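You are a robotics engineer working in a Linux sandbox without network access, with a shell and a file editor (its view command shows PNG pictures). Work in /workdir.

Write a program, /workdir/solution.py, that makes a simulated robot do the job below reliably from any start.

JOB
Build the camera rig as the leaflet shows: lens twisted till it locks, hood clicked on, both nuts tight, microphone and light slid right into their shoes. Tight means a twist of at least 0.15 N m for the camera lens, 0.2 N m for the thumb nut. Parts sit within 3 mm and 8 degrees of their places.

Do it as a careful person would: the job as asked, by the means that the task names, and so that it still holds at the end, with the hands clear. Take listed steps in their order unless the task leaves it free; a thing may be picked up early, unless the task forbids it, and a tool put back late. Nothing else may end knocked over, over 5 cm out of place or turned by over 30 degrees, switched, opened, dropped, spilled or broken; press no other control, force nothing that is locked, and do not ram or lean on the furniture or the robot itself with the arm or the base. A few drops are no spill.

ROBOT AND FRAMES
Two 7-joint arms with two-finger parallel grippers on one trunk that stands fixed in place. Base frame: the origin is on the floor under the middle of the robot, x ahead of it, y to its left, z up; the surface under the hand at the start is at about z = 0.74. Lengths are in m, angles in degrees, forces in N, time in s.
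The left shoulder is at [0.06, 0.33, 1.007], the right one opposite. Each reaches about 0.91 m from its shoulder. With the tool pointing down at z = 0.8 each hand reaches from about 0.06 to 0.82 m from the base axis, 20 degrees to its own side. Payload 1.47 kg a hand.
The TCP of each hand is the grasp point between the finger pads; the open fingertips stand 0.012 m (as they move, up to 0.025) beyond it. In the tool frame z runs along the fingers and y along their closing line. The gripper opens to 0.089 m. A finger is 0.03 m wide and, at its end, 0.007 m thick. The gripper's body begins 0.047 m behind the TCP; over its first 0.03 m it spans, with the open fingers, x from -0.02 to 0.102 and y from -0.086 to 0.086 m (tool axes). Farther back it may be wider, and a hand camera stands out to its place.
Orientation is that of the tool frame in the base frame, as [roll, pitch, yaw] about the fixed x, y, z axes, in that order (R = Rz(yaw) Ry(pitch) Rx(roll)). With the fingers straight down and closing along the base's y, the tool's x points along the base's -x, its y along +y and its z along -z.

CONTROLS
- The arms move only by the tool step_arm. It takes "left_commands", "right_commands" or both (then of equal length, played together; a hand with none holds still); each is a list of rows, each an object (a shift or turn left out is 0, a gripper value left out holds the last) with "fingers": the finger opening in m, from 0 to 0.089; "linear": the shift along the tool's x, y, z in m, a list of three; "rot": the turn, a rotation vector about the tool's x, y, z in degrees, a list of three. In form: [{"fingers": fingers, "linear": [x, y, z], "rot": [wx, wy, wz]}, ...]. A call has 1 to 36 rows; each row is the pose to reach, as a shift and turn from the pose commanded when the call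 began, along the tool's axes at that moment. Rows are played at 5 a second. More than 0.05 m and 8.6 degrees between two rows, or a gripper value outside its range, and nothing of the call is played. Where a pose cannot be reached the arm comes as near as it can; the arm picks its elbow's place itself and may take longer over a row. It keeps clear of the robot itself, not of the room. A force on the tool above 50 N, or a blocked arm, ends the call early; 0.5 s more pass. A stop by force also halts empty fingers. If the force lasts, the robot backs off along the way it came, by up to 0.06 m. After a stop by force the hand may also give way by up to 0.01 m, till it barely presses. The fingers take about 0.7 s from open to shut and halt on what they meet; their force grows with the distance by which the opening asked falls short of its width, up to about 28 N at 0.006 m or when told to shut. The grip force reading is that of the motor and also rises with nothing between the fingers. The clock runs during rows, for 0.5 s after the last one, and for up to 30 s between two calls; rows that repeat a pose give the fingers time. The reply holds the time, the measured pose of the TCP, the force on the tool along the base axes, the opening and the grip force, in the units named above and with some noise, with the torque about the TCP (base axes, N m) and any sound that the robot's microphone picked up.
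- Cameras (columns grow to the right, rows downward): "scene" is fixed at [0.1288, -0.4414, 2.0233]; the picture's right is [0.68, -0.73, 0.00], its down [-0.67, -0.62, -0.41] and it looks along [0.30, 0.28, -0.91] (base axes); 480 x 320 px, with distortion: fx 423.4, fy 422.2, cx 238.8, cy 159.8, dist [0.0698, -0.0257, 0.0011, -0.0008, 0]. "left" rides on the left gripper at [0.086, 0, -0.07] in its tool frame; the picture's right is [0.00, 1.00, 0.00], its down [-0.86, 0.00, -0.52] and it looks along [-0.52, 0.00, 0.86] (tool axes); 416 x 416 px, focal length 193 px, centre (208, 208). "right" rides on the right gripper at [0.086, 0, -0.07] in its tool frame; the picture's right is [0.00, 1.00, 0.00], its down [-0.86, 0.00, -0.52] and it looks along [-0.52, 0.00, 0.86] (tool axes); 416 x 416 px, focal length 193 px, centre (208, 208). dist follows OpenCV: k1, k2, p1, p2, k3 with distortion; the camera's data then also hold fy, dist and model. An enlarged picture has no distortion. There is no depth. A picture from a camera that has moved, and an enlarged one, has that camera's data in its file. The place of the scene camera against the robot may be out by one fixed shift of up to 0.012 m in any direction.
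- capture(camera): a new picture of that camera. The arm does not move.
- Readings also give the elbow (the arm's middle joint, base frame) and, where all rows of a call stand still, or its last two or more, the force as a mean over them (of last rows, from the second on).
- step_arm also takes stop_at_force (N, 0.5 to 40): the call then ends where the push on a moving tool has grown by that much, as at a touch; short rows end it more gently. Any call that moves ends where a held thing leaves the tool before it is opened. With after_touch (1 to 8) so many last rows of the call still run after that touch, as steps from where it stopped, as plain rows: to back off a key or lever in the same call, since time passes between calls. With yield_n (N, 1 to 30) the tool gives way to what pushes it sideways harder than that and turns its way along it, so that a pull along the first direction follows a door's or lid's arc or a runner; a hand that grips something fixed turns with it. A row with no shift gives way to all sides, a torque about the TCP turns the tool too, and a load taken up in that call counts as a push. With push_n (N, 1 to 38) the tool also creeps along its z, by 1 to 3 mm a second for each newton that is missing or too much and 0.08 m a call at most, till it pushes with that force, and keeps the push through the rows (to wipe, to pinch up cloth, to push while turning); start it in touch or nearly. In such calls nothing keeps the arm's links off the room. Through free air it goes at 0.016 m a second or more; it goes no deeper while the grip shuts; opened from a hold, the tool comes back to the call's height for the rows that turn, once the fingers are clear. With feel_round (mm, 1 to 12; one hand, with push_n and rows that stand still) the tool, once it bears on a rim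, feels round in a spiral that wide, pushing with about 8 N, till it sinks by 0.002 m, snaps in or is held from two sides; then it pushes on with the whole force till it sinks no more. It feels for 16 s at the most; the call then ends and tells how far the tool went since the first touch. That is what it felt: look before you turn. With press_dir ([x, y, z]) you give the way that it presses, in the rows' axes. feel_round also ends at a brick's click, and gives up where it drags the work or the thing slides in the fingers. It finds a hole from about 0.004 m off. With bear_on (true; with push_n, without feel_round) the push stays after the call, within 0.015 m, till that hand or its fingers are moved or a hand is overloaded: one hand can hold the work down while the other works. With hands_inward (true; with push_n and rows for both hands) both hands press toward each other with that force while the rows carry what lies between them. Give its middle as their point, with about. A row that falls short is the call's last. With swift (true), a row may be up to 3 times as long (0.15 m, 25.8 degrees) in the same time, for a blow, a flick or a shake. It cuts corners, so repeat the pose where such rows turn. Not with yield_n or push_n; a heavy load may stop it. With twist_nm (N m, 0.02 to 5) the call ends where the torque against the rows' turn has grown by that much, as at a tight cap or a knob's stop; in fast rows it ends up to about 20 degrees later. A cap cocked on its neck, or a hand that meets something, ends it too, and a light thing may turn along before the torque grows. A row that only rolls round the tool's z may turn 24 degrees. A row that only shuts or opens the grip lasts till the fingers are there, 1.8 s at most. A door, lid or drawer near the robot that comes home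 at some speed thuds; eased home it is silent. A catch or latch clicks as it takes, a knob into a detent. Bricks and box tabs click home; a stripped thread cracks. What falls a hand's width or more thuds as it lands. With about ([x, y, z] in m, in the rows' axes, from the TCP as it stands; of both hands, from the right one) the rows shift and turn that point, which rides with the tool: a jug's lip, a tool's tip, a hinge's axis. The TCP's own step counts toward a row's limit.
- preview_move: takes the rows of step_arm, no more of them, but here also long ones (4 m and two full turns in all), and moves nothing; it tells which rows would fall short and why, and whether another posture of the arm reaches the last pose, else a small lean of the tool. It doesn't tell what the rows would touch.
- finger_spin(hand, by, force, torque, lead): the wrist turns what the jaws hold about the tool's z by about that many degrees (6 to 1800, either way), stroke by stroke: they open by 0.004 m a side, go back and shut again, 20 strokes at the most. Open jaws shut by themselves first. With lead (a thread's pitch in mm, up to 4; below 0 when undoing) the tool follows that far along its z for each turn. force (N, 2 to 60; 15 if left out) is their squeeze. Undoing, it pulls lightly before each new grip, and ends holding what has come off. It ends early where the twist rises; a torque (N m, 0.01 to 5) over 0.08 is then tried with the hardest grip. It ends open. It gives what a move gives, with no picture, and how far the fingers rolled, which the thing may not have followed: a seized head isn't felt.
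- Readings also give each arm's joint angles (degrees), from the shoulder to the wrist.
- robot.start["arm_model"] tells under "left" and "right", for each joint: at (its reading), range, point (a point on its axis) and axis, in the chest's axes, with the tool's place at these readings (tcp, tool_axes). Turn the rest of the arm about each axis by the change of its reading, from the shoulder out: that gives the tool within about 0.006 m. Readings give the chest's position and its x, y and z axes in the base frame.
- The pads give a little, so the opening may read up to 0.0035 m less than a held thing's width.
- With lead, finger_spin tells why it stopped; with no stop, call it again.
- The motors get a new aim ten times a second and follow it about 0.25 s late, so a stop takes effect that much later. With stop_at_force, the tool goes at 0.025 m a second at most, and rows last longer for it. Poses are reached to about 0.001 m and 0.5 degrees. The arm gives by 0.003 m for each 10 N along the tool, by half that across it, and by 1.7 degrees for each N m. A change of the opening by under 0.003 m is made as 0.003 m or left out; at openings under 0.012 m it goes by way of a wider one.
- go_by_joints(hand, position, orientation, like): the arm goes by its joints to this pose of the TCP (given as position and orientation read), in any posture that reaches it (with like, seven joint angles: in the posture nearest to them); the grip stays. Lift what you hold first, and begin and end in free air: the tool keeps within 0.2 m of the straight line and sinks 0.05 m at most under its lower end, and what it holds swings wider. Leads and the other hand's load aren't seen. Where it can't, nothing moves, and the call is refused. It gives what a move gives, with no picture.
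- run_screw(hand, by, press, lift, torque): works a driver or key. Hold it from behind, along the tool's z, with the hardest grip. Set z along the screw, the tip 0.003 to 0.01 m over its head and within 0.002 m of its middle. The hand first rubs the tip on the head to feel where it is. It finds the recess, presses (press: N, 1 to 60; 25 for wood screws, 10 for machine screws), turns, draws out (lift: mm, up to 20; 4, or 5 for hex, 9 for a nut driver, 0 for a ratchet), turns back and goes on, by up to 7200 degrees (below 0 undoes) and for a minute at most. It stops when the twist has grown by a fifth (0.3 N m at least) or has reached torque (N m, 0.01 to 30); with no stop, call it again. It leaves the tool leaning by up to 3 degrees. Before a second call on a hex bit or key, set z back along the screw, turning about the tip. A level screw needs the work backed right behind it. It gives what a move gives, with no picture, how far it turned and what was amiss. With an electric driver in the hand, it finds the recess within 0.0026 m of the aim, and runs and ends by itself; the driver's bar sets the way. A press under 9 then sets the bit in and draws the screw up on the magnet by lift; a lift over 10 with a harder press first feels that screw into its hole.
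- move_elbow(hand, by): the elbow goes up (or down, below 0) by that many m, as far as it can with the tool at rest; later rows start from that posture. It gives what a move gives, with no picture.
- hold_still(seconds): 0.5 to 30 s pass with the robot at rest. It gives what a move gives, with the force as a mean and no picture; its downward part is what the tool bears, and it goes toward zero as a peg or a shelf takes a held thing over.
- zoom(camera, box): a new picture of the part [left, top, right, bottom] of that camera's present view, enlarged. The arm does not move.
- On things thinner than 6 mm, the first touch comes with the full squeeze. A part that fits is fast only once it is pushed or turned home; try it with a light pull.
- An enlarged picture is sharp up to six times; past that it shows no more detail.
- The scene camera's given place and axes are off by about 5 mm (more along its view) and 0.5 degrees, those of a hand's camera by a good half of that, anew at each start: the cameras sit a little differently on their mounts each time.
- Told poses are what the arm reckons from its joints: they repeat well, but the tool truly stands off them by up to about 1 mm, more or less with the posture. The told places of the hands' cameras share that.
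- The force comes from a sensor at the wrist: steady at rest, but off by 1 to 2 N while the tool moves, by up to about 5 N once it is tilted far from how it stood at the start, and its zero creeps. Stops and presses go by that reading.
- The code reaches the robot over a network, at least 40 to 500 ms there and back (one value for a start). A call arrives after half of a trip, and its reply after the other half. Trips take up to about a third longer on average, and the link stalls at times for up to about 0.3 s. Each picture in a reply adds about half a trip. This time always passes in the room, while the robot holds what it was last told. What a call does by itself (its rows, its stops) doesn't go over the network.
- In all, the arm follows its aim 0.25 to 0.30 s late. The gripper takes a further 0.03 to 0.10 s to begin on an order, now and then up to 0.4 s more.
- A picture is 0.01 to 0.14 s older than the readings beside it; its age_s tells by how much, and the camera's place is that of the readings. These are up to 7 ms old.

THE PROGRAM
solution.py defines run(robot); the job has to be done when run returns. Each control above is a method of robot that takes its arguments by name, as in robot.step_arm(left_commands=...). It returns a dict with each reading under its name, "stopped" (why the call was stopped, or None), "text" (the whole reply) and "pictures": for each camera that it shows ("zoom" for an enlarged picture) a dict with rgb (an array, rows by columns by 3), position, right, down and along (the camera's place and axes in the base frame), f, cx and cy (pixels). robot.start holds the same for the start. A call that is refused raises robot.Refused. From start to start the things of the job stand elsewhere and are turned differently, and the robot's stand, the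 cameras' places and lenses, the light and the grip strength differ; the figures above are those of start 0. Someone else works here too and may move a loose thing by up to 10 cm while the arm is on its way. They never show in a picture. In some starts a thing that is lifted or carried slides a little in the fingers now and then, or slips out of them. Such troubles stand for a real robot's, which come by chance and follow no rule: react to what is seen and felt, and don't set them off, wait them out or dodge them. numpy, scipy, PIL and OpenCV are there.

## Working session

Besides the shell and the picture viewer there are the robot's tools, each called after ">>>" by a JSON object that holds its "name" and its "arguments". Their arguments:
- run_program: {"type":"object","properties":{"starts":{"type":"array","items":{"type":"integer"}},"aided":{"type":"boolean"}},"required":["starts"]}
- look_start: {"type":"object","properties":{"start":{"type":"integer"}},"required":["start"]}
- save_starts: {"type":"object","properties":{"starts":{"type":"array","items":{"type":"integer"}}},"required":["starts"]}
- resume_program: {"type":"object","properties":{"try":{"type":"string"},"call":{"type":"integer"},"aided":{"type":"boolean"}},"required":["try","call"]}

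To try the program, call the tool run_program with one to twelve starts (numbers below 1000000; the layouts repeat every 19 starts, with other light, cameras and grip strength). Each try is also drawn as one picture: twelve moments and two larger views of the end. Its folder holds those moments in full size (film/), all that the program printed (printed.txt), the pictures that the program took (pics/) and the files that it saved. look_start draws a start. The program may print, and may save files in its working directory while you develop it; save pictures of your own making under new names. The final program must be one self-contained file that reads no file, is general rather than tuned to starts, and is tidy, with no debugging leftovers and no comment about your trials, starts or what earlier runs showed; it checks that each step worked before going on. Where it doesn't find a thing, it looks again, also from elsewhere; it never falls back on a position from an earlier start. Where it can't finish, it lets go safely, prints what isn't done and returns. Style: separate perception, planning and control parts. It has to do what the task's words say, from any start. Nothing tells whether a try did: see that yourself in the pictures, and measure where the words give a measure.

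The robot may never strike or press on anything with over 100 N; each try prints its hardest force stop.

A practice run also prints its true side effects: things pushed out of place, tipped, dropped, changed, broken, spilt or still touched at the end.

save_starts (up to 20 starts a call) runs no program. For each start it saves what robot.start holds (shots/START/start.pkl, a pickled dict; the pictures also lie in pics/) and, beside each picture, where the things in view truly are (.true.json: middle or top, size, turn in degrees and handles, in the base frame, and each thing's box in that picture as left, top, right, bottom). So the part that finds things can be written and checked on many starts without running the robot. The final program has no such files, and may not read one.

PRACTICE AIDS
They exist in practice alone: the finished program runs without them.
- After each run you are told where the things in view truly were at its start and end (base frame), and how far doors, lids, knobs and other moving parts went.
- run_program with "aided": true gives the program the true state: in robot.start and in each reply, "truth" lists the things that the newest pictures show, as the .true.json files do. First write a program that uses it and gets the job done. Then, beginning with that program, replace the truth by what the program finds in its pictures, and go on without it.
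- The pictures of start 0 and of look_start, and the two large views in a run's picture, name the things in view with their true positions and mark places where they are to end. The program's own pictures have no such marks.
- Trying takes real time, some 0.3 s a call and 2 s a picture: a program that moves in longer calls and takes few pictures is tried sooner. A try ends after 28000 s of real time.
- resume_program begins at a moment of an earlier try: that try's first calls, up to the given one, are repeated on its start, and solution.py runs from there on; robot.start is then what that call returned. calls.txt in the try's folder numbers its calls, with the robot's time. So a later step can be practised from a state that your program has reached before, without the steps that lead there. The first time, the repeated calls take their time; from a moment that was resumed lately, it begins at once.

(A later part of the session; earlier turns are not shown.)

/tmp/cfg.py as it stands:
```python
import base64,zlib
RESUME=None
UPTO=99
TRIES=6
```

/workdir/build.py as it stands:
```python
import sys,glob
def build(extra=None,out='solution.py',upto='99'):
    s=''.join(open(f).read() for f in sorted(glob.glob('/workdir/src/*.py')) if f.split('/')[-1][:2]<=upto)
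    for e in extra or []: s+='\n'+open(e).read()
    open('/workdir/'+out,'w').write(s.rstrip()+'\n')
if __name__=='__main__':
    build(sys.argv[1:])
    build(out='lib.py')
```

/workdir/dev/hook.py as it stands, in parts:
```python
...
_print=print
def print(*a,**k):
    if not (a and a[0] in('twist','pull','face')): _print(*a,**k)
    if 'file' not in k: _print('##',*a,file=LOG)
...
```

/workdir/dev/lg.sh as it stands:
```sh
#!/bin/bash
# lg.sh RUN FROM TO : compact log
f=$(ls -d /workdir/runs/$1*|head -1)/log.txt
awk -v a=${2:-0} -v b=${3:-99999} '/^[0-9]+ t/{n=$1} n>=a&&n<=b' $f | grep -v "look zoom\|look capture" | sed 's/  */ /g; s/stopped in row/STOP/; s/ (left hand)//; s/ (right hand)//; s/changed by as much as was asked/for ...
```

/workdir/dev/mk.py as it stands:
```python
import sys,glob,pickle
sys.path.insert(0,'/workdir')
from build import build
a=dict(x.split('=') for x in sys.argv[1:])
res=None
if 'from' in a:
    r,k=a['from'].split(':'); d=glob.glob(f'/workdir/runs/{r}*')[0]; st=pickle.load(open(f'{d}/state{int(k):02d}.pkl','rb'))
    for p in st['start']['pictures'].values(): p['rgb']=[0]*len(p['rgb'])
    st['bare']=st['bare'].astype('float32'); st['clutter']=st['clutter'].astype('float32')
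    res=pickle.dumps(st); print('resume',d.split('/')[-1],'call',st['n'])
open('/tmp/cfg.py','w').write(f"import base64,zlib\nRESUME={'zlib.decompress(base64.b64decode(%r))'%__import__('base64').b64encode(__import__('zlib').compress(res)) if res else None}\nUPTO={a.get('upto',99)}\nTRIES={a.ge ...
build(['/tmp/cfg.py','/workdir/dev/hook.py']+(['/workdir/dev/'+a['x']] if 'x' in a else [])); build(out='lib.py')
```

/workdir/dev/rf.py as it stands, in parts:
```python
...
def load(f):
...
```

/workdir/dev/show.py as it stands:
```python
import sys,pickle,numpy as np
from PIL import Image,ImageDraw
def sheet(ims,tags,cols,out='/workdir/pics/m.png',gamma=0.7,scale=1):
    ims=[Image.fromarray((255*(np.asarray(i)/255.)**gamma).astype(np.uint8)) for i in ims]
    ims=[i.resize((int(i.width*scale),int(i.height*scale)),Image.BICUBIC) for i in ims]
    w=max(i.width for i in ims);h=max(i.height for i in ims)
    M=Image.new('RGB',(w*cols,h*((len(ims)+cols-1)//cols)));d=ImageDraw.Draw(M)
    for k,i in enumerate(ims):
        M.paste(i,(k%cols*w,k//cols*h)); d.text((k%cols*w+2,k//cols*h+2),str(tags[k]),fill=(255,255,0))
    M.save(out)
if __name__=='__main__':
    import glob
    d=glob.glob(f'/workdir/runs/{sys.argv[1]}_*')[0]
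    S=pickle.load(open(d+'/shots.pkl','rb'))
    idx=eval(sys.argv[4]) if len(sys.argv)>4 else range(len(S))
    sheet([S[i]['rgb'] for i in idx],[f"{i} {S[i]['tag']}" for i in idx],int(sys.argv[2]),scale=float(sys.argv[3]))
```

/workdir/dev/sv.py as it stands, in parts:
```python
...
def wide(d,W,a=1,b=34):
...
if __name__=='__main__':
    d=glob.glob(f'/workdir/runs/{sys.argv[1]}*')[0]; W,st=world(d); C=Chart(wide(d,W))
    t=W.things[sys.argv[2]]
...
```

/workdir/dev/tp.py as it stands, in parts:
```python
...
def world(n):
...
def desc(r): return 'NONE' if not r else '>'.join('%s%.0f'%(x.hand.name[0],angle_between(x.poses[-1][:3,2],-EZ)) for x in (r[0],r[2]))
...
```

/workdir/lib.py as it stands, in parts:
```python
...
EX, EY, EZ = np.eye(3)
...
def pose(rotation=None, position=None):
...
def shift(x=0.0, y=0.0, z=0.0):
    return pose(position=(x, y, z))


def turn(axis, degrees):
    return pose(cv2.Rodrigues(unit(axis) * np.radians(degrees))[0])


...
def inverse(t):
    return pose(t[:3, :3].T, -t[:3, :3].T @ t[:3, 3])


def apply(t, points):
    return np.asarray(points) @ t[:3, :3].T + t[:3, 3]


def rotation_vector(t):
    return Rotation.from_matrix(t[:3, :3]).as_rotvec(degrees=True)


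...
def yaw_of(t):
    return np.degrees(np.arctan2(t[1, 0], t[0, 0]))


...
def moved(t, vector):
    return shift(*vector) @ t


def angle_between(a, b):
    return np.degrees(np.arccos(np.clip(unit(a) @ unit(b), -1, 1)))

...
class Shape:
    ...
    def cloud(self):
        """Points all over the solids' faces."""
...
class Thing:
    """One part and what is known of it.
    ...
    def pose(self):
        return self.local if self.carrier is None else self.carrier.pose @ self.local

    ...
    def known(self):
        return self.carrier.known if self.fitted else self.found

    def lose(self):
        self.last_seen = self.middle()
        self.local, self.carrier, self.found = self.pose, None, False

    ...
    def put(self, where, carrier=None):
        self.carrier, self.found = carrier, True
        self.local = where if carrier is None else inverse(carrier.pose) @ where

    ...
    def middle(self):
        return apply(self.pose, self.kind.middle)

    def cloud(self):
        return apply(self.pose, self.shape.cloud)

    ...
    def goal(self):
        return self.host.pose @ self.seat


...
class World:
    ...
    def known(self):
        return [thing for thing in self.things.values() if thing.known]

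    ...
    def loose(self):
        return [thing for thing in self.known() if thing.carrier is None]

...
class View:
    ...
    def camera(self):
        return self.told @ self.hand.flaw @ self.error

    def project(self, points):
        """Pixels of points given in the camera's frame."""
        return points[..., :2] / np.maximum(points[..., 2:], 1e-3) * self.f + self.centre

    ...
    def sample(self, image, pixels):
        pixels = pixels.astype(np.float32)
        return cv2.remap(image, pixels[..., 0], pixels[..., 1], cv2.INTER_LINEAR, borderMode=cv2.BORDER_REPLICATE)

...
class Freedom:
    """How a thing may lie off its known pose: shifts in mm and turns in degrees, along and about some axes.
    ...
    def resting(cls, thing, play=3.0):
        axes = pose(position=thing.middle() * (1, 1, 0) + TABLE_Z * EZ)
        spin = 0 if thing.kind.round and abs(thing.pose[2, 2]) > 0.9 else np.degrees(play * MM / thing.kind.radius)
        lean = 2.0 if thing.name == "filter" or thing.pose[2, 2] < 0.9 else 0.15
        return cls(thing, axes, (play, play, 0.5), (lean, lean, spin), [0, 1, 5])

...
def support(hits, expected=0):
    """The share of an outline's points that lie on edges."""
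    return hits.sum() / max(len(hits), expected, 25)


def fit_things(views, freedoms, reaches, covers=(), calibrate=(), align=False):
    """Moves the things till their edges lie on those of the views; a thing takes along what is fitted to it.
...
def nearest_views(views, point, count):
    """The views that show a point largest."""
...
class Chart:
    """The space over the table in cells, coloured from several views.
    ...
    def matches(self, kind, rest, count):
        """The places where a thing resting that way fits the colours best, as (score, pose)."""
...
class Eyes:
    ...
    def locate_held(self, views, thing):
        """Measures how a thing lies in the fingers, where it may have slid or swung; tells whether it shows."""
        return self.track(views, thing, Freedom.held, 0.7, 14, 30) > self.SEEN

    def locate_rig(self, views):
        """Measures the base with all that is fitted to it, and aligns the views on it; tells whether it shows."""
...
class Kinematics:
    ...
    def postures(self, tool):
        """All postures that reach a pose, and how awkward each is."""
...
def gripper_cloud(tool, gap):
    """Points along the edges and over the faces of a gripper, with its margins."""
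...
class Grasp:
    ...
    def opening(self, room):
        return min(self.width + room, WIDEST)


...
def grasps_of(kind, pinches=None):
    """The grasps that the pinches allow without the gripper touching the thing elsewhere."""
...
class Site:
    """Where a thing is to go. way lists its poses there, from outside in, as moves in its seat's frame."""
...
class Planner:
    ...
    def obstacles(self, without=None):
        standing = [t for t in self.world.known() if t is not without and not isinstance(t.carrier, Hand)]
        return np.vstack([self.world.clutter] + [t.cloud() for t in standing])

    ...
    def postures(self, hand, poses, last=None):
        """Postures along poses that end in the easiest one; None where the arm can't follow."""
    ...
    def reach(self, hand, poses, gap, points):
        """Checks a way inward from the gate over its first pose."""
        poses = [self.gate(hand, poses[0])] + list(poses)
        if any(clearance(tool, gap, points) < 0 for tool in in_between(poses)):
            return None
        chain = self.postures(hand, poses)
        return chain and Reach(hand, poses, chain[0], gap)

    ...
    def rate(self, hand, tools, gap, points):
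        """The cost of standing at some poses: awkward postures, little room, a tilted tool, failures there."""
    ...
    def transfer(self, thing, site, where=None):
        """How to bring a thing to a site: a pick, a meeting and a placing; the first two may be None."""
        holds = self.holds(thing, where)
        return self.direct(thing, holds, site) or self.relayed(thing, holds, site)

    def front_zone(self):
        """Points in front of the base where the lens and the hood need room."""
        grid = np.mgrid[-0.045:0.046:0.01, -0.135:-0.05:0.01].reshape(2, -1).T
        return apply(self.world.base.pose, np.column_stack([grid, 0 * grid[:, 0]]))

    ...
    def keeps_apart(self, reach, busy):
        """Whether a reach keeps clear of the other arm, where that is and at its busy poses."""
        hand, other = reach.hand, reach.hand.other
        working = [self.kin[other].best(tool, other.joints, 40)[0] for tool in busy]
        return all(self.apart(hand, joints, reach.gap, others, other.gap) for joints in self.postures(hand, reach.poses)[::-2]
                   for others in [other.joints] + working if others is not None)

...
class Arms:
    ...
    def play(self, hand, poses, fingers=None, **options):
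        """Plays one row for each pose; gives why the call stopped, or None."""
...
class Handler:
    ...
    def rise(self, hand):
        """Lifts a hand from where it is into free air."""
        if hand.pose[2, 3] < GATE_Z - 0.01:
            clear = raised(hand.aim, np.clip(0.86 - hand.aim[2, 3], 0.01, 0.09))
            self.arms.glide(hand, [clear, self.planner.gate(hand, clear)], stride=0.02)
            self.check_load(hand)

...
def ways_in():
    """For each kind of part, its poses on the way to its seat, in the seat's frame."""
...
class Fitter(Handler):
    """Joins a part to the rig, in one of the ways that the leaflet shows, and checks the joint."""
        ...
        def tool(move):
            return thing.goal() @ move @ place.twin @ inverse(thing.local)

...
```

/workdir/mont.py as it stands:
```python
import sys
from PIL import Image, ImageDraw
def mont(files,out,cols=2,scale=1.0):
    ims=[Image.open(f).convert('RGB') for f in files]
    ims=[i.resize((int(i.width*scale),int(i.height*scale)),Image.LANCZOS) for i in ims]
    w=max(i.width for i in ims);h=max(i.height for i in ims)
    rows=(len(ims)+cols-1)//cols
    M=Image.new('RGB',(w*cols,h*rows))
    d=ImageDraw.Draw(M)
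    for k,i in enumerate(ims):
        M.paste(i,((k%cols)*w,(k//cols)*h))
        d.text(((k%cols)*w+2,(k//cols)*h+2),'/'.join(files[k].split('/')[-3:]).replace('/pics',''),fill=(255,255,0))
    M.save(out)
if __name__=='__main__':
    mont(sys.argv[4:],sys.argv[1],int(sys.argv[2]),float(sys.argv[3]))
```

```bash
cd /workdir; dev/lg.sh 035_start2 68 132 | grep -v "scan>\|park>"; echo ....; dev/lg.sh 035_start2 222 260 | grep -v "scan>\|park>"; echo; dev/lg.sh 035_start1 64 84
```

```text
68 t121 cpu2.0 travel>rise>glide l [ 572.1 11.3 1000.6] F[-0.1 0.2 0.2] g86.0 
69 t125 enter>travel>swing go_by_joints l [ 475.6 -161.2 1000. ] F[0.1 0.1 0. ] g86.0 
70 t128 pick>enter>glide l [ 476.6 -160.7 874.8] F[-0.2 0. 0.6] g40.5 
 locate battery moved 0.6 mm 0.4 deg [0.98] err[-0.6 0.5 -1.1]
72 t130 bring>pick>glide l [ 476.4 -160.4 829.4] F[-0.2 0.2 0.3] g40.5 
 locate battery moved 0.8 mm 0.3 deg [0.97] err[ 0.1 0.5 -1.5]
74 t133 pick>close_in>touch {'saf': 6} l [ 476.8 -160.2 789.3] F[0. 0. 0.3] g40.5 
75 t134 pick>grip>set_fingers l [ 476.8 -160.3 789.7] F[0.03 0.07 0.41] g22.0 
76 t136 bring>pick>glide l [ 477.1 -160.4 819. ] F[ 0. 0.4 -1.1] g22.0 
77 t139 pick>rise>glide l [ 477.1 -160.9 1000.3] F[ 0.1 0.2 -0.9] g22.0 
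 locate_held battery moved 1.3 mm 0.3 deg [0.94] err[ 0. 0.5 -2. ]
79 t142 enter>travel>swing go_by_joints l [ 533. -102.4 1000.9] F[ 0.1 0.4 -0.5] g0.0 stopped: the held thing left the tool ['heard: thud']
## battery: the left arm did not get to its pose (stopped: the held thing left the tool; the commanded pose is now the measured one)
 find battery 0.66 (array([ 365.59, -164.98, 750.48]), -178, np.float64(0.0))
 plan battery [('left', 'tilt 1', 'tcp', array([ 0. , 10.92, 34. ]), 'gap 86'), ('right', 'tilt 0', 'tcp', array([ 0. , 0. , 50.92]), 'gap 31')] True
92 t165 enter>travel>swing go_by_joints l [ 365.6 -131.5 1000.4] F[-0.2 0.3 -0.1] g0.0 
93 t169 pick>enter>glide l [ 364.1 -131.6 846.7] F[-0.2 0.1 0.1] g85.5 
 locate battery moved 1.3 mm 1.7 deg [1.0] err[-1. 1.1 -1.1]
95 t171 bring>pick>glide l [ 364. -129. 801.1] F[-0.1 -0.2 0.2] g85.5 
 locate battery moved 0.4 mm 0.3 deg [1.0] err[-1. 1.3 -1.3]
97 t174 pick>close_in>touch {'saf': 6} l [ 364.2 -129.8 760.3] F[-0.3 0.3 0. ] g85.5 
98 t176 pick>grip>set_fingers l [ 363.3 -129.5 760.9] F[-0.27 0.04 0.2 ] g68.0 
99 t177 bring>pick>glide l [ 363.8 -129.6 791.1] F[-0.2 0.1 -1.1] g68.0 
100 t180 pick>rise>glide l [ 363.3 -129.4 1000.6] F[-0.2 -0.3 -1.6] g68.0 
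101 t182 bring>hand_over>set_fingers r [ 330.1 -420. 1100.2] F[0. 0.22 0.01] g35.6 
102 t185 hand_over>travel>swing go_by_joints l [ 484.5 9.5 1028.2] F[-0.2 0. -1. ] g68.0 
 locate_held battery moved 1.4 mm 0.5 deg [0.92] err[-0.6 -1.3 -0.6]
104 t187 hand_over>travel>swing go_by_joints r [ 440.8 -85.5 1117. ] F[0.1 0.1 0. ] g35.6 
 locate_held battery moved 1.2 mm 0.4 deg [0.93] err[ 0. -0.1 0.5]
107 t189 bring>hand_over>glide r [ 463.8 -34.9 1064.4] F[0.1 0.3 0.3] g35.6 
108 t192 hand_over>close_in>touch {'saf': 6} r [ 476.6 -6.6 1031.9] F[-0.1 0. 0.2] g35.6 
109 t193 hand_over>grip>set_fingers r [ 476.6 -6.7 1031.9] F[-0.19 -0.11 0.22] g22.0 
110 t194 bring>hand_over>set_fingers l [ 484.5 9.1 1028. ] F[-0.11 0.29 -0.27] g80.4 
111 t197 hand_over>back_off>glide l [ 519.9 86.1 1113. ] F[-0.3 0.2 -0.1] g80.4 
 locate_held battery moved 1.2 mm 0.6 deg [1.0] err[-0.3 -0.1 -0.5]
114 t203 enter>travel>swing go_by_joints r [634.1 -29.1 999.7] F[-0.2 0.3 -0.9] g22.0 
115 t204 lined_up>enter>glide r [ 634.2 -29.1 1000. ] F[-0.1 0.29 -1.12] g22.0 
116 t207 drop_in>lined_up>glide r [634.8 -27.8 849. ] F[ 0.1 0.3 -1. ] g22.0 
117 t210 enter>travel>swing go_by_joints l [488.2 20.6 999.7] F[-0.2 0.3 -0.7] g80.4 
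118 t213 post_watch>enter>glide l [488.1 21.2 914.2] F[-0.5 0.2 -0.2] g88.3 
 locate_rig base moved 1.5 mm 0.1 deg [0.83] err[-0.1 -1.1 0.4]
 locate_held battery moved 0.6 mm 0.1 deg [0.87] err[ 0.9 -0.7 -1.4]
121 t215 drop_in>lined_up>glide r [635.4 -29.3 849.5] F[ 0.1 0.4 -1. ] g22.0 
122 t217 drop_in>lined_up>touch {'saf': 4} r [635.3 -30. 817.6] F[-0.1 0.2 -1.2] g22.0 
 locate_rig base moved 0.1 mm 0.1 deg [0.82] err[-0.1 -1. 0.4]
 locate_held battery moved 0.2 mm 0.1 deg [0.88] err[ 0.8 -0.8 -0.3]
125 t219 cpu1.1 drop_in>lined_up>settle r [635.4 -29.8 817.3] F[ 0. 0.2 -1.4] g22.0 
126 t220 drop_in>lined_up>settle r [635.7 -30.3 817.5] F[ 0. 0.3 -1.2] g22.0 
127 t222 drop_in>lined_up>settle r [635.5 -30.1 817.5] F[ 0. 0.6 -1. ] g22.0 
128 t223 drop_in>slide_home>touch {'saf': 5} r [636. -29.4 804.4] F[0. 0.2 0.3] g22.0 STOP 6: force 
129 t224 drop_in>let_go>set_fingers r [636. -29.4 804.4] F[-0.05 0.25 0.25] g31.2 
130 t226 let_go>back_off>glide r [636.5 -29.3 864.8] F[0.1 0.2 0.2] g31.2 
 locate_rig base moved 0.3 mm 0.2 deg [0.83] err[ 0. -1.4 0.5]
 misplacement battery moved 0.0 mm 0.0 deg [np.float64(0.81), np.float64(0.9), np.float64(0.9)] err[-0.5 -1.4 -0.6]
STATE 2 call 132
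 plan camera [('right', 'tilt 0', 'tcp', array([ 5.5 , 0. , 33.42]), 'gap 84'), ('left', 'tilt 15', 'tcp', array([-48.21, 30.96, 22. ]), 'gap 53')] True
....
222 t396 recover>rise>glide r [569.2 -94.3 999.5] F[0.3 0.2 0.4] g87.6 
 plan lens [('left', 'tilt 62', 'tcp', array([ 8.35, -0.63, 34.24]), 'gap 62')] False
 locate_held lens moved 0.1 mm 0.2 deg [0.9] err[ 1. 1. -0.2]
225 t401 enter>travel>swing go_by_joints l [ 500.3 -29.2 1000.8] F[-0.4 0.1 -0.8] g53.2 
226 t402 lined_up>enter>glide l [ 500.3 -28.9 1000.3] F[-0.24 0.18 -1.2 ] g53.2 
227 t404 twist_on>lined_up>glide l [499.5 -28.4 892.2] F[-0.8 0.4 -0.2] g0.0 STOP 8: the held thing left the tool ['heard: thud']
## lens: the left hand did not get to its pose (STOP 8: the held thing left the tool; the commanded pose is now the measured one)
228 t405 recover>withdraw>set_fingers l [499.7 -28.4 892.1] F[-0.47 0.18 -0.19] g9.9 
229 t407 withdraw>back_off>glide l [458.2 -48.9 930.1] F[-0.3 0.3 -0.3] g9.9 
230 t408 recover>rise>glide l [458.1 -49.2 999.7] F[-0.2 0.3 -0.2] g9.9 
 find lens 0.26 (array([499.53, 149.59, 766.71]), 83, np.float64(0.0))

64 t125 enter>travel>swing go_by_joints l [ 440.2 -109.4 999.7] F[-0.1 -0.1 -0.1] g88.7 
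65 t126 post_watch>enter>glide l [ 439.9 -108.6 967.8] F[-0.1 -0.2 -0.2] g88.7 
 locate_rig base moved 0.4 mm 0.2 deg [0.81] err[0.6 1.3 2.2]
 locate_held battery moved 3.5 mm 1.7 deg [0.81] err[1.1 0.8 0.7]
68 t130 cpu1.2 drop_in>lined_up>glide r [ 650.5 -106.7 847.9] F[ 0.3 -0.4 -1.4] g22.1 
69 t133 drop_in>lined_up>touch {'saf': 4} r [ 650.6 -106.6 815.8] F[ 0.4 -0.4 -1.2] g22.1 
 locate_rig base moved 0.5 mm 0.1 deg [0.82] err[0.1 1.1 2.1]
 locate_held battery moved 0.5 mm 0.1 deg [0.93] err[0.3 1.2 1.1]
72 t136 drop_in>lined_up>settle r [ 650.7 -106.5 816.1] F[ 0.3 -0.3 -1.1] g22.1 
73 t137 drop_in>lined_up>settle r [ 649.5 -107.1 816.6] F[ 0.5 -0.5 -1.3] g22.1 
74 t139 drop_in>slide_home>touch {'saf': 5} r [ 650.2 -107.5 807.3] F[ 0.8 -0.6 -1.9] g22.1 STOP 5: force 
75 t157 drop_in>slide_home>press {'push_n': 8, 'feel_round': 3} r [ 649. -104.5 802.7] F[-0.11 -1.58 5.93] g22.8 ['the right tool went since the first touch: [-0.0011, 0.0026, -0.0004]']
76 t159 slide_home>relax>nudge r [ 648.1 -105.1 802.7] F[ 2.81 1.94 -0.3 ] g22.4 
77 t161 slide_home>relax>nudge r [ 648.2 -105.2 802.7] F[1.4 1.53 1.32] g22.4 
78 t162 slide_home>relax>nudge r [ 648.3 -105.2 802.7] F[0.96 0.55 0.34] g22.4 
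79 t164 drop_in>slide_home>touch {'saf': 5} r [ 648.3 -105.2 802.7] F[ 0.6 -0.2 0.2] g22.4 STOP 3: force 
80 t165 drop_in>let_go>set_fingers r [ 648.3 -105.2 802.7] F[ 0.67 -0.41 -0.14] g31.6 
81 t167 let_go>back_off>glide r [ 649.2 -105.1 863.1] F[ 0.6 -0.4 -0.3] g31.6 
 locate_rig base moved 1.5 mm 3.5 deg [0.83] err[-0.4 1. 2.3]
 misplacement battery moved 0.0 mm 0.0 deg [np.float64(0.91), np.float64(0.4), np.float64(1.5)] err[0. 1.1 1.5]
STATE 2 call 83
 plan camera [('right', 'tilt 0', 'tcp', array([ 5.5 , 0. , 33.42]), 'gap 84'), ('left', 'tilt 15', 'tcp', array([-48.21, 30.96, 22. ]), 'gap 53')] True
84 t172 cpu1.7 travel>rise>glide l [ 439.8 -108.7 999.9] F[-0.1 -0.2 -0.5] g88.7 
```

View /workdir/runs/035_start2/film.png

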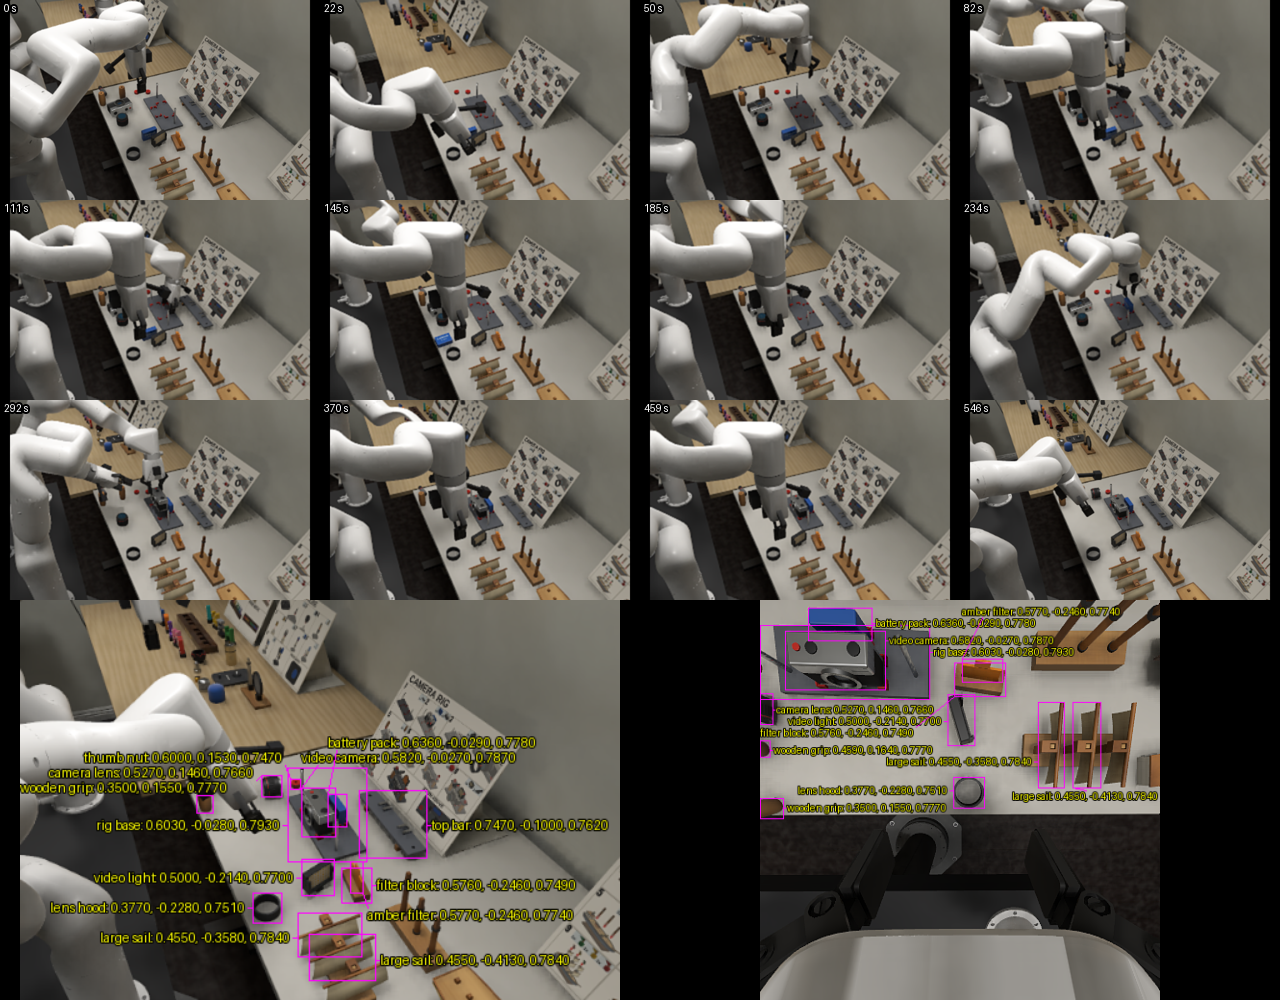

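```bash
cd /workdir; cat > dev/ts.py <<'E'
from tp import *
for n in map(int,sys.argv[1:]):
    W,P=world(n); b=W.base
    if b.pose[0,1]<0: b.put(b.pose@turn(EZ,180))
    for k in('battery','camera'): t=W.things[k]; t.put(t.goal(),t.host)
    zone=cKDTree(P.front_zone()[:,:2])
    for u in W.loose():
        if u.name not in('base','lens') and zone.query(u.cloud()[:,:2])[0].min()<0.006: u.lose()
    t=W.things['lens']; site=Site(t.goal(),ways_in()['lens']); r=P.transfer(t,site); pl=r[2]; h=pl.hand
    h.pose=pl.poses[2]; h.joints=P.postures(h,pl.poses[:3])[-1]; h.gap=0.054
    busy=pl.poses[-2:]; o=h.other; cam=W.things['camera']
    pts=np.vstack([P.obstacles()]+[gripper_cloud(x,0.063) for x in busy])
    out=[]
    for g in grasps_of(cam.kind,Fitter.CAMERA_HOLDS):
        T=cam.pose@g.tool; c=P.rate(o,[T],g.opening(.012),pts)
        if c<np.inf:
            re=P.reach(o,[T@shift(z=-.085),T],g.opening(.012),pts)
            out.append((round(c,1),(g.tool[:3,3]*1000).round(),round(angle_between(T[:3,2],-EZ)),bool(re),re and P.keeps_apart(re,busy)))
    print(n,desc(r),(inverse(cam.pose)@pl.poses[-1])[:3,[0,2]].T.round(2).tolist(),len(out),out[:8])
E
cd dev; python3 ts.py 1 2 3 5; cat ds.py | head -30
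```

```text
1 l45>l48 [[-0.24, -0.66, 0.71], [-0.24, -0.66, -0.71]] 0 []
2 l45>l63 [[-0.54, -0.45, 0.71], [-0.54, -0.45, -0.71]] 4 [(np.float64(1.0), array([-49.,  34.,  22.]), 15, True, False), (np.float64(1.0), array([-49.,  34.,  22.]), 15, True, False), (np.float64(2.8), array([-53.,  32.,  22.]), 30, False, None), (np.float64(2.8), array([-53.,  32.,  22.]), 30, False, None)]
3 l45>l48 [[-0.24, -0.66, 0.71], [-0.24, -0.66, -0.71]] 0 []
5 l60>l36 [[-0.17, -0.47, 0.87], [-0.3, -0.81, -0.5]] 0 []
import sys,pickle,glob,time
sys.path.insert(0,'/workdir'); sys.path.insert(0,'/workdir/dev')
from lib import *
from show import sheet
np.set_printoptions(precision=4,suppress=True,linewidth=200)
NAMES={'rig base':'base','video camera':'camera','battery pack':'battery','top bar':'bar','wooden grip':'grip','shotgun microphone':'microphone','video light':'light','amber filter':'filter','camera lens':'lens','lens hood':'hood','thumb nut':'nut'}
def set_truth(W,truth):
    used=set()
    for t in truth:
        k=NAMES.get(t['name'])
        if not k: continue
        n=k if k in W.things else ('left '+k if 'left '+k not in used else 'right '+k)
        used.add(n)
        P=flat_pose(t['centre'][0],t['centre'][1],t['yaw'],t['foot_top_z'][0])
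        m=W.things[n].kind.middle
        W.things[n].put(P@shift(-m[0],-m[1]))
def dataset(d):
    S=pickle.load(open(f'/workdir/runs/{d}/shots.pkl','rb'))
    W=World(); V=[]
    for s in S:
        h=W.hands[s['hand']=='right']
        v=View(s,h,[(gripper_shape(s['gaps'][k]),s['tools'][k]) for k in ('left','right')]); v.tag=s['tag']; v.q=s['q']
        h.mount=inverse(s['tools'][h.name])@v.told
        V.append(v)
    T=World(); set_truth(T,S[0]['start_truth'])
    return W,V,T
SETS=[d.split('/')[-1] for d in sorted(glob.glob('/workdir/runs/020_*'))]
```

```bash
cd /workdir; grep -n "find" runs/035_start2/log.txt | tail -8; ls runs/035_start2/pics/*.png | tail -45 | xargs -n1 basename | tr '\n' ' '; cat > dev/sv2.py <<'E'
from sv import *
from show import sheet
d=glob.glob(f'/workdir/runs/{sys.argv[1]}*')[0]; W,st=world(d,int(sys.argv[2])); t=W.things[sys.argv[3]]; t.lose()
V=wide(d,W,int(sys.argv[4]),int(sys.argv[5])); print(len(V)); C=Chart(V)
for rest in t.kind.rests:
  for s,P in C.matches(t.kind,rest,5):
        tr=Thing(t.name,t.kind); tr.put(P); vs=nearest_views(C.views,tr.middle(),4); m=tr.middle()
        print('%.2f'%s,m*1000,round(yaw_of(P)),len(vs),vs and '%.2f'%support(fit_things(vs,[Freedom.resting(tr,5)],(7,5,3,2,2),W.known())[tr]),tr.middle()*1000)
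  print()
E
```

```text
412:330 t532 find>scan>look capture    
415:333 t536 find>scan>look capture    
417:335 t538 find>scan>look capture    
419:337 t541 find>scan>look capture    
421:339 t543 find>scan>look capture    
423:341 t545 find>scan>look capture    
425:343 t546 find>scan>look capture    
426:       find lens 0.25 (array([499.73, 151.  , 768.63]), 79, np.float64(-0.1))
284_left.png 286_left.png 289_left.png 291_left.png 293_left.png 296_right.png 298_right.png 300_right.png 302_right.png 304_right.png 306_right.png 310_left.png 312_left.png 314_left.png 317_right.png 319_right.png 322_left.png 324_left.png 326_left.png 328_left.png 330_left.png 333_left.png 336_right.png 338_right.png 340_right.png 342_right.png 344_right.png 346_right.png 349_left.png 351_left.png 353_left.png 357_right.png 359_right.png 362_left.png 364_left.png 366_left.png 368_left.png 370_left.png 372_left.png 375_right.png 378_right.png 380_right.png 382_right.png 384_right.png 386_right.png 
```

```bash
cd /workdir; d=runs/035_start2/pics; python3 mont.py pics/m.png 3 1.0 $d/362_left.png $d/364_left.png $d/366_left.png $d/368_left.png $d/370_left.png $d/372_left.png; cd dev; python3 sv2.py 035_start2 4 lens 360 390
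```

```text
12
0.30 [ 832.5 -150.   763.7] 0 4 0.26 [ 831.16 -149.47  763.33]
0.30 [830.   -5.  763.7] 0 3 0.35 [829.94  -3.27 763.3 ]
0.29 [ 832.5 -177.5  763.7] 0 3 0.25 [ 830.82 -176.39  763.95]
0.27 [525.  142.5 763.7] 0 4 0.43 [526.37 144.32 762.78]
0.26 [ 492.5 -222.5  763.7] 0 4 0.21 [ 492.95 -223.5   763.96]

0.64 [ 822.5 -145.   767.4] 60 4 0.36 [ 823.7  -145.56  766.97]
0.63 [522.5 145.  767.4] 80 4 0.45 [522.96 146.66 766.96]
0.61 [ 375.  -225.   767.4] 10 4 0.34 [ 378.65 -225.24  766.71]
0.58 [385.  210.  767.4] 30 3 0.12 [384.64 209.   767.42]
0.58 [822.5  -2.5 767.4] 50 3 0.40 [825.65  -1.42 767.03]

0.59 [ 382.5 -205.   763.7] 0 4 0.21 [ 382.69 -206.5   763.55]
0.58 [580.  -22.5 763.7] 0 4 0.63 [578.93 -18.3  763.7 ]
0.56 [ 382.5 -245.   763.7] 0 4 0.28 [ 380.75 -244.17  763.35]
0.55 [ 560.  -137.5  763.7] 0 4 0.20 [ 559.16 -136.19  763.87]
0.55 [625.   60.  763.7] 0 4 0.09 [623.02  58.75 763.86]
```

View /workdir/pics/m.png

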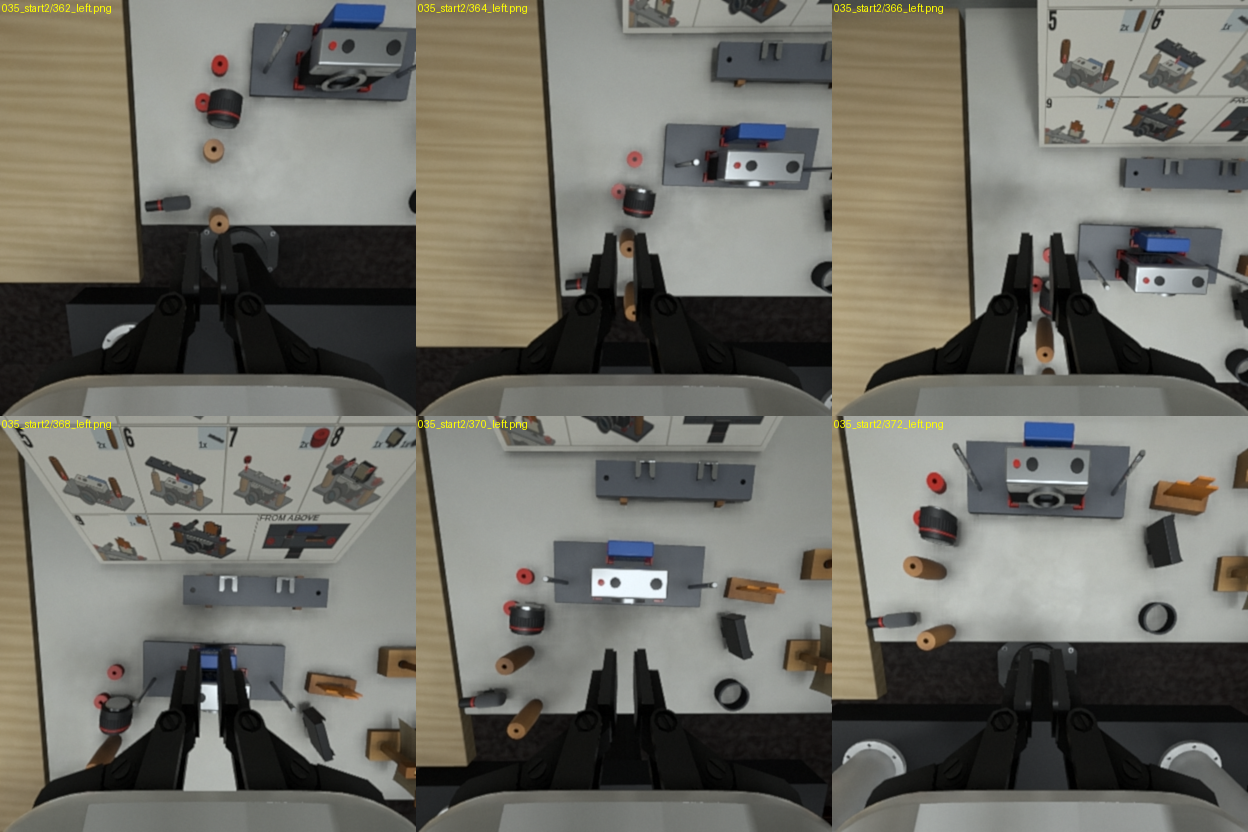

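```bash
cd /workdir; ls runs/035_start2/ov | tr '\n' ' '; cat dev/mo.py; cat dev/rf.py
```

```text
052_locate_base.jpg 054_locate_base.jpg 059_locate_held_base.jpg 067_locate_base.jpg 071_locate_battery.jpg 073_locate_battery.jpg 078_locate_held_battery.jpg 094_locate_battery.jpg 096_locate_battery.jpg 103_locate_held_battery.jpg 106_locate_held_battery.jpg 112_locate_held_battery.jpg 120_locate_held_battery.jpg 124_locate_held_battery.jpg 132_misplacement_battery.jpg 138_locate_camera.jpg 140_locate_camera.jpg 147_locate_held_camera.jpg 150_locate_held_camera.jpg 156_locate_held_camera.jpg 164_locate_held_camera.jpg 168_locate_held_camera.jpg 175_misplacement_camera.jpg 181_locate_lens.jpg 183_locate_lens.jpg 188_locate_held_lens.jpg 195_locate_held_lens.jpg 199_locate_held_lens.jpg 206_locate_held_lens.jpg 214_locate_held_lens.jpg 218_locate_held_lens.jpg 223_locate_held_lens.jpg import sys,glob,cv2,numpy as np
# montage: run prefix, then call numbers or patterns
d=sorted(glob.glob('/workdir/runs/%s*'%sys.argv[1]))[0]
fs=[]
for p in sys.argv[2:]:
    f=sorted(glob.glob(d+'/ov/%s*'%p)) if not p.startswith(('film','pics')) else sorted(glob.glob(d+'/'+p+'*.png'))
    fs+=f[-1:]
ims=[]
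for f in fs:
    im=cv2.imread(f); s=480/im.shape[0]; im=cv2.resize(im,None,fx=s,fy=s,interpolation=cv2.INTER_AREA)
    cv2.putText(im,f.split('/')[-1][:-4],(4,14),0,0.45,(0,255,255),1); ims.append(im)
rows=[];cur=[]
for im in ims:
    if sum(i.shape[1] for i in cur)+im.shape[1]>1450 and cur: rows.append(cur);cur=[]
    cur.append(im)
rows.append(cur)
W=max(sum(i.shape[1] for i in r) for r in rows)
out=np.vstack([np.pad(np.hstack(r),((0,0),(0,W-sum(i.shape[1] for i in r)),(0,0))) for r in rows])
cv2.imwrite('/workdir/pics/m.png',out)
# replay fits offline: rf.py RUN [pattern]
import sys,glob,pickle,time
sys.path.insert(0,'/workdir')
from build import build; build(out='lib.py')
from lib import *
np.set_printoptions(precision=1,suppress=True,linewidth=200)
W=World(); E=Eyes.__new__(Eyes); E.world=W
def load(f):
    d=pickle.load(open(f,'rb'))
    for h,v in zip(W.hands,d['hands']): h.pose,h.gap,h.mount,h.flaw=v
    H={h.name:h for h in W.hands}
    for n,(c,l,fo,w) in d['things'].items():
        t=W.things[n]; t.carrier=W.things.get(c) or H.get(c); t.local,t.found,t.width=l,fo,w
        if t.fitted: t.local=t.seat
    views=[]
    for png,told,f,c,hn in d['views']:
        pic=dict(rgb=cv2.imdecode(png,1),f=f,cx=c[0]+0.5,cy=c[1]+0.5,right=told[:3,0],down=told[:3,1],along=told[:3,2],position=told[:3,3])
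        views.append(View(pic,H[hn],[(gripper_shape(round(h.gap,3)),h.pose) for h in W.hands]))
    return d,views
def err(t,d):
    c=[(np.linalg.norm(np.array(u['centre'])-t.middle()),u) for k,u in d['truth'] if k==t.name.split()[-1]]
    return ((t.middle()-min(c,key=lambda c:c[0])[1]['centre'])*1000) if c else np.full(3,np.nan)
_t=Eyes.track
def tr(self,*a):
    r=_t(self,*a); self.sup.append(round(float(r),2)); return r
Eyes.track=tr
if __name__=='__main__':
  rng=np.random.default_rng(0)
  for run in sys.argv[1].split(','):
    for f in sorted(glob.glob('/workdir/runs/%s*/fit/*%s*.pkl'%(run,sys.argv[2] if len(sys.argv)>2 else ''))):
        d,views=load(f); name=d['name']
        if name=='misplacement': continue
        t=W.base if name=='locate_rig' else W.things[d['thing']]
        def go():
            E.sup=[]
            return E.locate_rig(views) if name=='locate_rig' else getattr(E,name)(views,t)
        t0=time.time(); b=t.pose; go(); good=t.pose; dd=difference(b,good)
        out='%s %s %s sup%s moved %.1f/%.1f err%s %.1fs'%(run,f.split('/')[-1][:-4],t.name,E.sup,dd[0]*1000,dd[1],err(t,d),time.time()-t0)
        if len(sys.argv)>3:
            res=[]
            for k in range(int(sys.argv[3])):
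                fr=Freedom.held(t) if name=='locate_held' else Freedom.resting(t)
                v=np.zeros(6); v[fr.plane]=rng.uniform(-1,1,3)*(0.008,0.008,np.radians(12 if name=='locate_held' else 3))
                t.put(fr.axes@small_motion(v)@inverse(fr.axes)@good,t.carrier); go()
                res.append('%.1f/%.0f(%.2f)'%(1000*np.linalg.norm(t.middle()-apply(good,t.kind.middle)),angle_between(t.pose[:3,2],good[:3,2]) if t.kind.round else difference(t.pose,good)[1],max(E.sup)))
                t.put(good,t.carrier)
            out+=' | '+' '.join(res)
        print(out)
```

```bash
cd /workdir; python3 dev/mo.py 035_start2 181 183 188 199
```

```text
(no output)
```

View /workdir/pics/m.png

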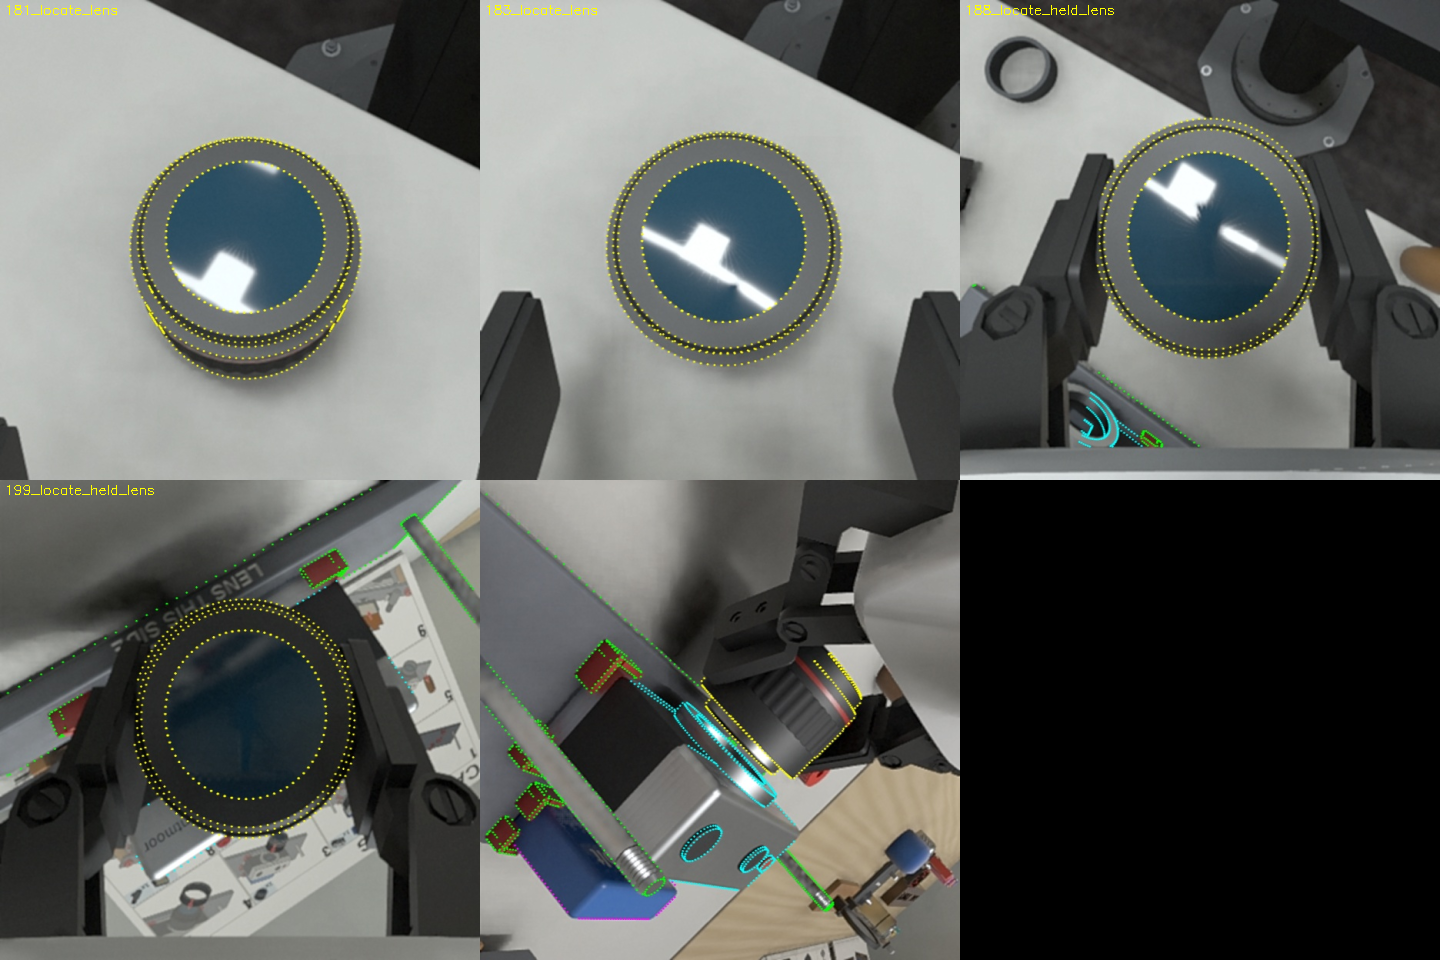

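```bash
cd /workdir/dev; cat > t.py <<'E'
from rf import *
d,V=load('/workdir/runs/035_start2/fit/199_locate_held.pkl'); t=W.things['lens']; E.sup=[]; E.locate_rig(V); E.locate_held(V,t); v=V[1]
eye=apply(inverse(t.pose),v.camera[:3,3]); a0=np.arctan2(eye[1],eye[0])
for da in(-0.3,0,0.3):
    z=np.arange(4,44,0.5); P=np.column_stack([0.027*np.cos(a0+da)+0*z,0.027*np.sin(a0+da)+0*z,z/1000])
    px=v.project(apply(inverse(v.camera)@t.pose,P)); c=v.sample(v.rgb,px[None])[0].astype(int)
    print(' '.join('%.1f:%d/%d'%(a,b[0],b[1]) for a,b in zip(z,c) if 16<a<20 or a>30))
E
python3 t.py
```

```text
16.5:18/18 17.0:16/16 17.5:14/14 18.0:18/18 18.5:17/17 19.0:16/16 19.5:16/16 30.5:33/33 31.0:31/31 31.5:30/30 32.0:30/30 32.5:30/30 33.0:31/30 33.5:30/30 34.0:30/30 34.5:30/30 35.0:30/30 35.5:29/29 36.0:30/29 36.5:28/28 37.0:28/28 37.5:28/28 38.0:28/27 38.5:27/27 39.0:28/28 39.5:27/27 40.0:21/22 40.5:28/28 41.0:29/29 41.5:29/29 42.0:24/24 42.5:15/15 43.0:9/9 43.5:5/5
16.5:29/29 17.0:24/25 17.5:18/17 18.0:22/21 18.5:21/21 19.0:21/21 19.5:21/20 30.5:17/17 31.0:16/16 31.5:16/16 32.0:16/16 32.5:20/20 33.0:24/24 33.5:22/22 34.0:22/22 34.5:24/23 35.0:27/21 35.5:45/20 36.0:77/26 36.5:92/25 37.0:86/26 37.5:57/23 38.0:31/21 38.5:25/24 39.0:23/23 39.5:22/22 40.0:21/21 40.5:21/22 41.0:19/20 41.5:18/19 42.0:19/19 42.5:19/19 43.0:16/17 43.5:17/17
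16.5:66/66 17.0:65/65 17.5:52/53 18.0:45/45 18.5:46/46 19.0:46/46 19.5:46/46 30.5:44/45 31.0:45/45 31.5:44/44 32.0:47/47 32.5:61/61 33.0:65/65 33.5:65/65 34.0:65/65 34.5:65/65 35.0:68/62 35.5:86/62 36.0:127/75 36.5:142/76 37.0:131/74 37.5:94/63 38.0:68/60 38.5:64/64 39.0:63/64 39.5:62/62 40.0:62/62 40.5:62/63 41.0:67/67 41.5:68/68 42.0:68/68 42.5:68/68 43.0:67/67 43.5:67/67
```

```bash
cd /workdir; grep -rn "preview" runs/*/printed.txt dev/*.py | head -8; grep -n "mean" runs/035_start2/calls.txt | head -3; head -c 600 runs/035_start2/calls.txt; cat dev/y3.py | head -30
```

```text
dev/y1.py:10:    print(SPY.r.preview_move(left_commands=rows)['text'])
1 1.0 s step_arm
2 1.9 s step_arm
3 5.2 s go_by_joints
4 9.9 s go_by_joints
5 10.0 s capture
6 11.6 s go_by_joints
7 11.7 s capture
8 13.2 s go_by_joints
9 13.3 s capture
10 14.8 s go_by_joints
11 14.9 s capture
12 16.7 s go_by_joints
13 16.7 s capture
14 18.1 s go_by_joints
15 18.1 s capture
16 20.5 s go_by_joints
17 22.1 s go_by_joints
18 22.2 s capture
19 24.5 s go_by_joints
20 24.6 s capture
21 26.2 s go_by_joints
22 26.3 s capture
23 28.6 s go_by_joints
24 28.6 s capture
25 30.9 s go_by_joints
26 31.0 s capture
27 32.6 s go_by_joints
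28 32.7 s capture
29 37.8 s go_by_joints
30 37.9 s zoomdef extra(b):
    b.attempt(lambda th: ex(b,th),b.world.things['microphone'])
def ex(b,th):
    hand,tool=b.line_up(th)
    free=hand.force; G=th.goal()
    def rel(): return (inverse(th.goal())@hand.pose@th.local)[:3,3]*1000, G[:3,:3].T@(hand.force-free)
    b.arms.touch(hand,tool(shift(0,-0.0235,-0.003)),2,0.002)
    print('down',*rel())
    b.arms.nudge(hand,-0.0008*EZ)
    print('down',*rel())
    for k in range(16):
        b.arms.nudge(hand,0.002*G[:3,1])
        print(k,*rel(),b.arms.heard('snap','click'))
        if abs(rel()[1][1])>9: break
    b.arms.relax(hand,free)
    print('relaxed',*rel())
    b.sight(th)
    print('seen',*rel())
```

```bash
cd /workdir; cat > dev/z1.py <<'E'
def extra(b):
    h=b.world.hands[0]
    b.rise(h)
    def pv(poses):
        rows=[{"linear": s[:3, 3].tolist(), "rot": rotation_vector(s).tolist()} for s in (inverse(h.aim)@p for p in poses)]
        t=time.time(); L=SPY.r.preview_move(left_commands=rows); _print(list(L.keys()),L['text'][:900],L.get('stopped'),time.time()-t)
    pv([moved(h.aim,(0.05,0.1,0)),moved(h.aim,(0.05,0.1,-0.05))])
    pv([moved(h.aim,(0.05,0.1,0)),moved(h.aim,(0.5,0.1,0))])
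    pv([h.aim@turn(EZ,a) for a in range(30,331,60)])
    for k in range(3):
        b.arms.play(h,[h.aim]*4); _print(h.torque,h.force)
    _print(SPY.last['text'][:1500])
E
python3 dev/mk.py from=035_start3:4 upto=4 x=z1.py
```

```text
resume 035_start3 call 160
```

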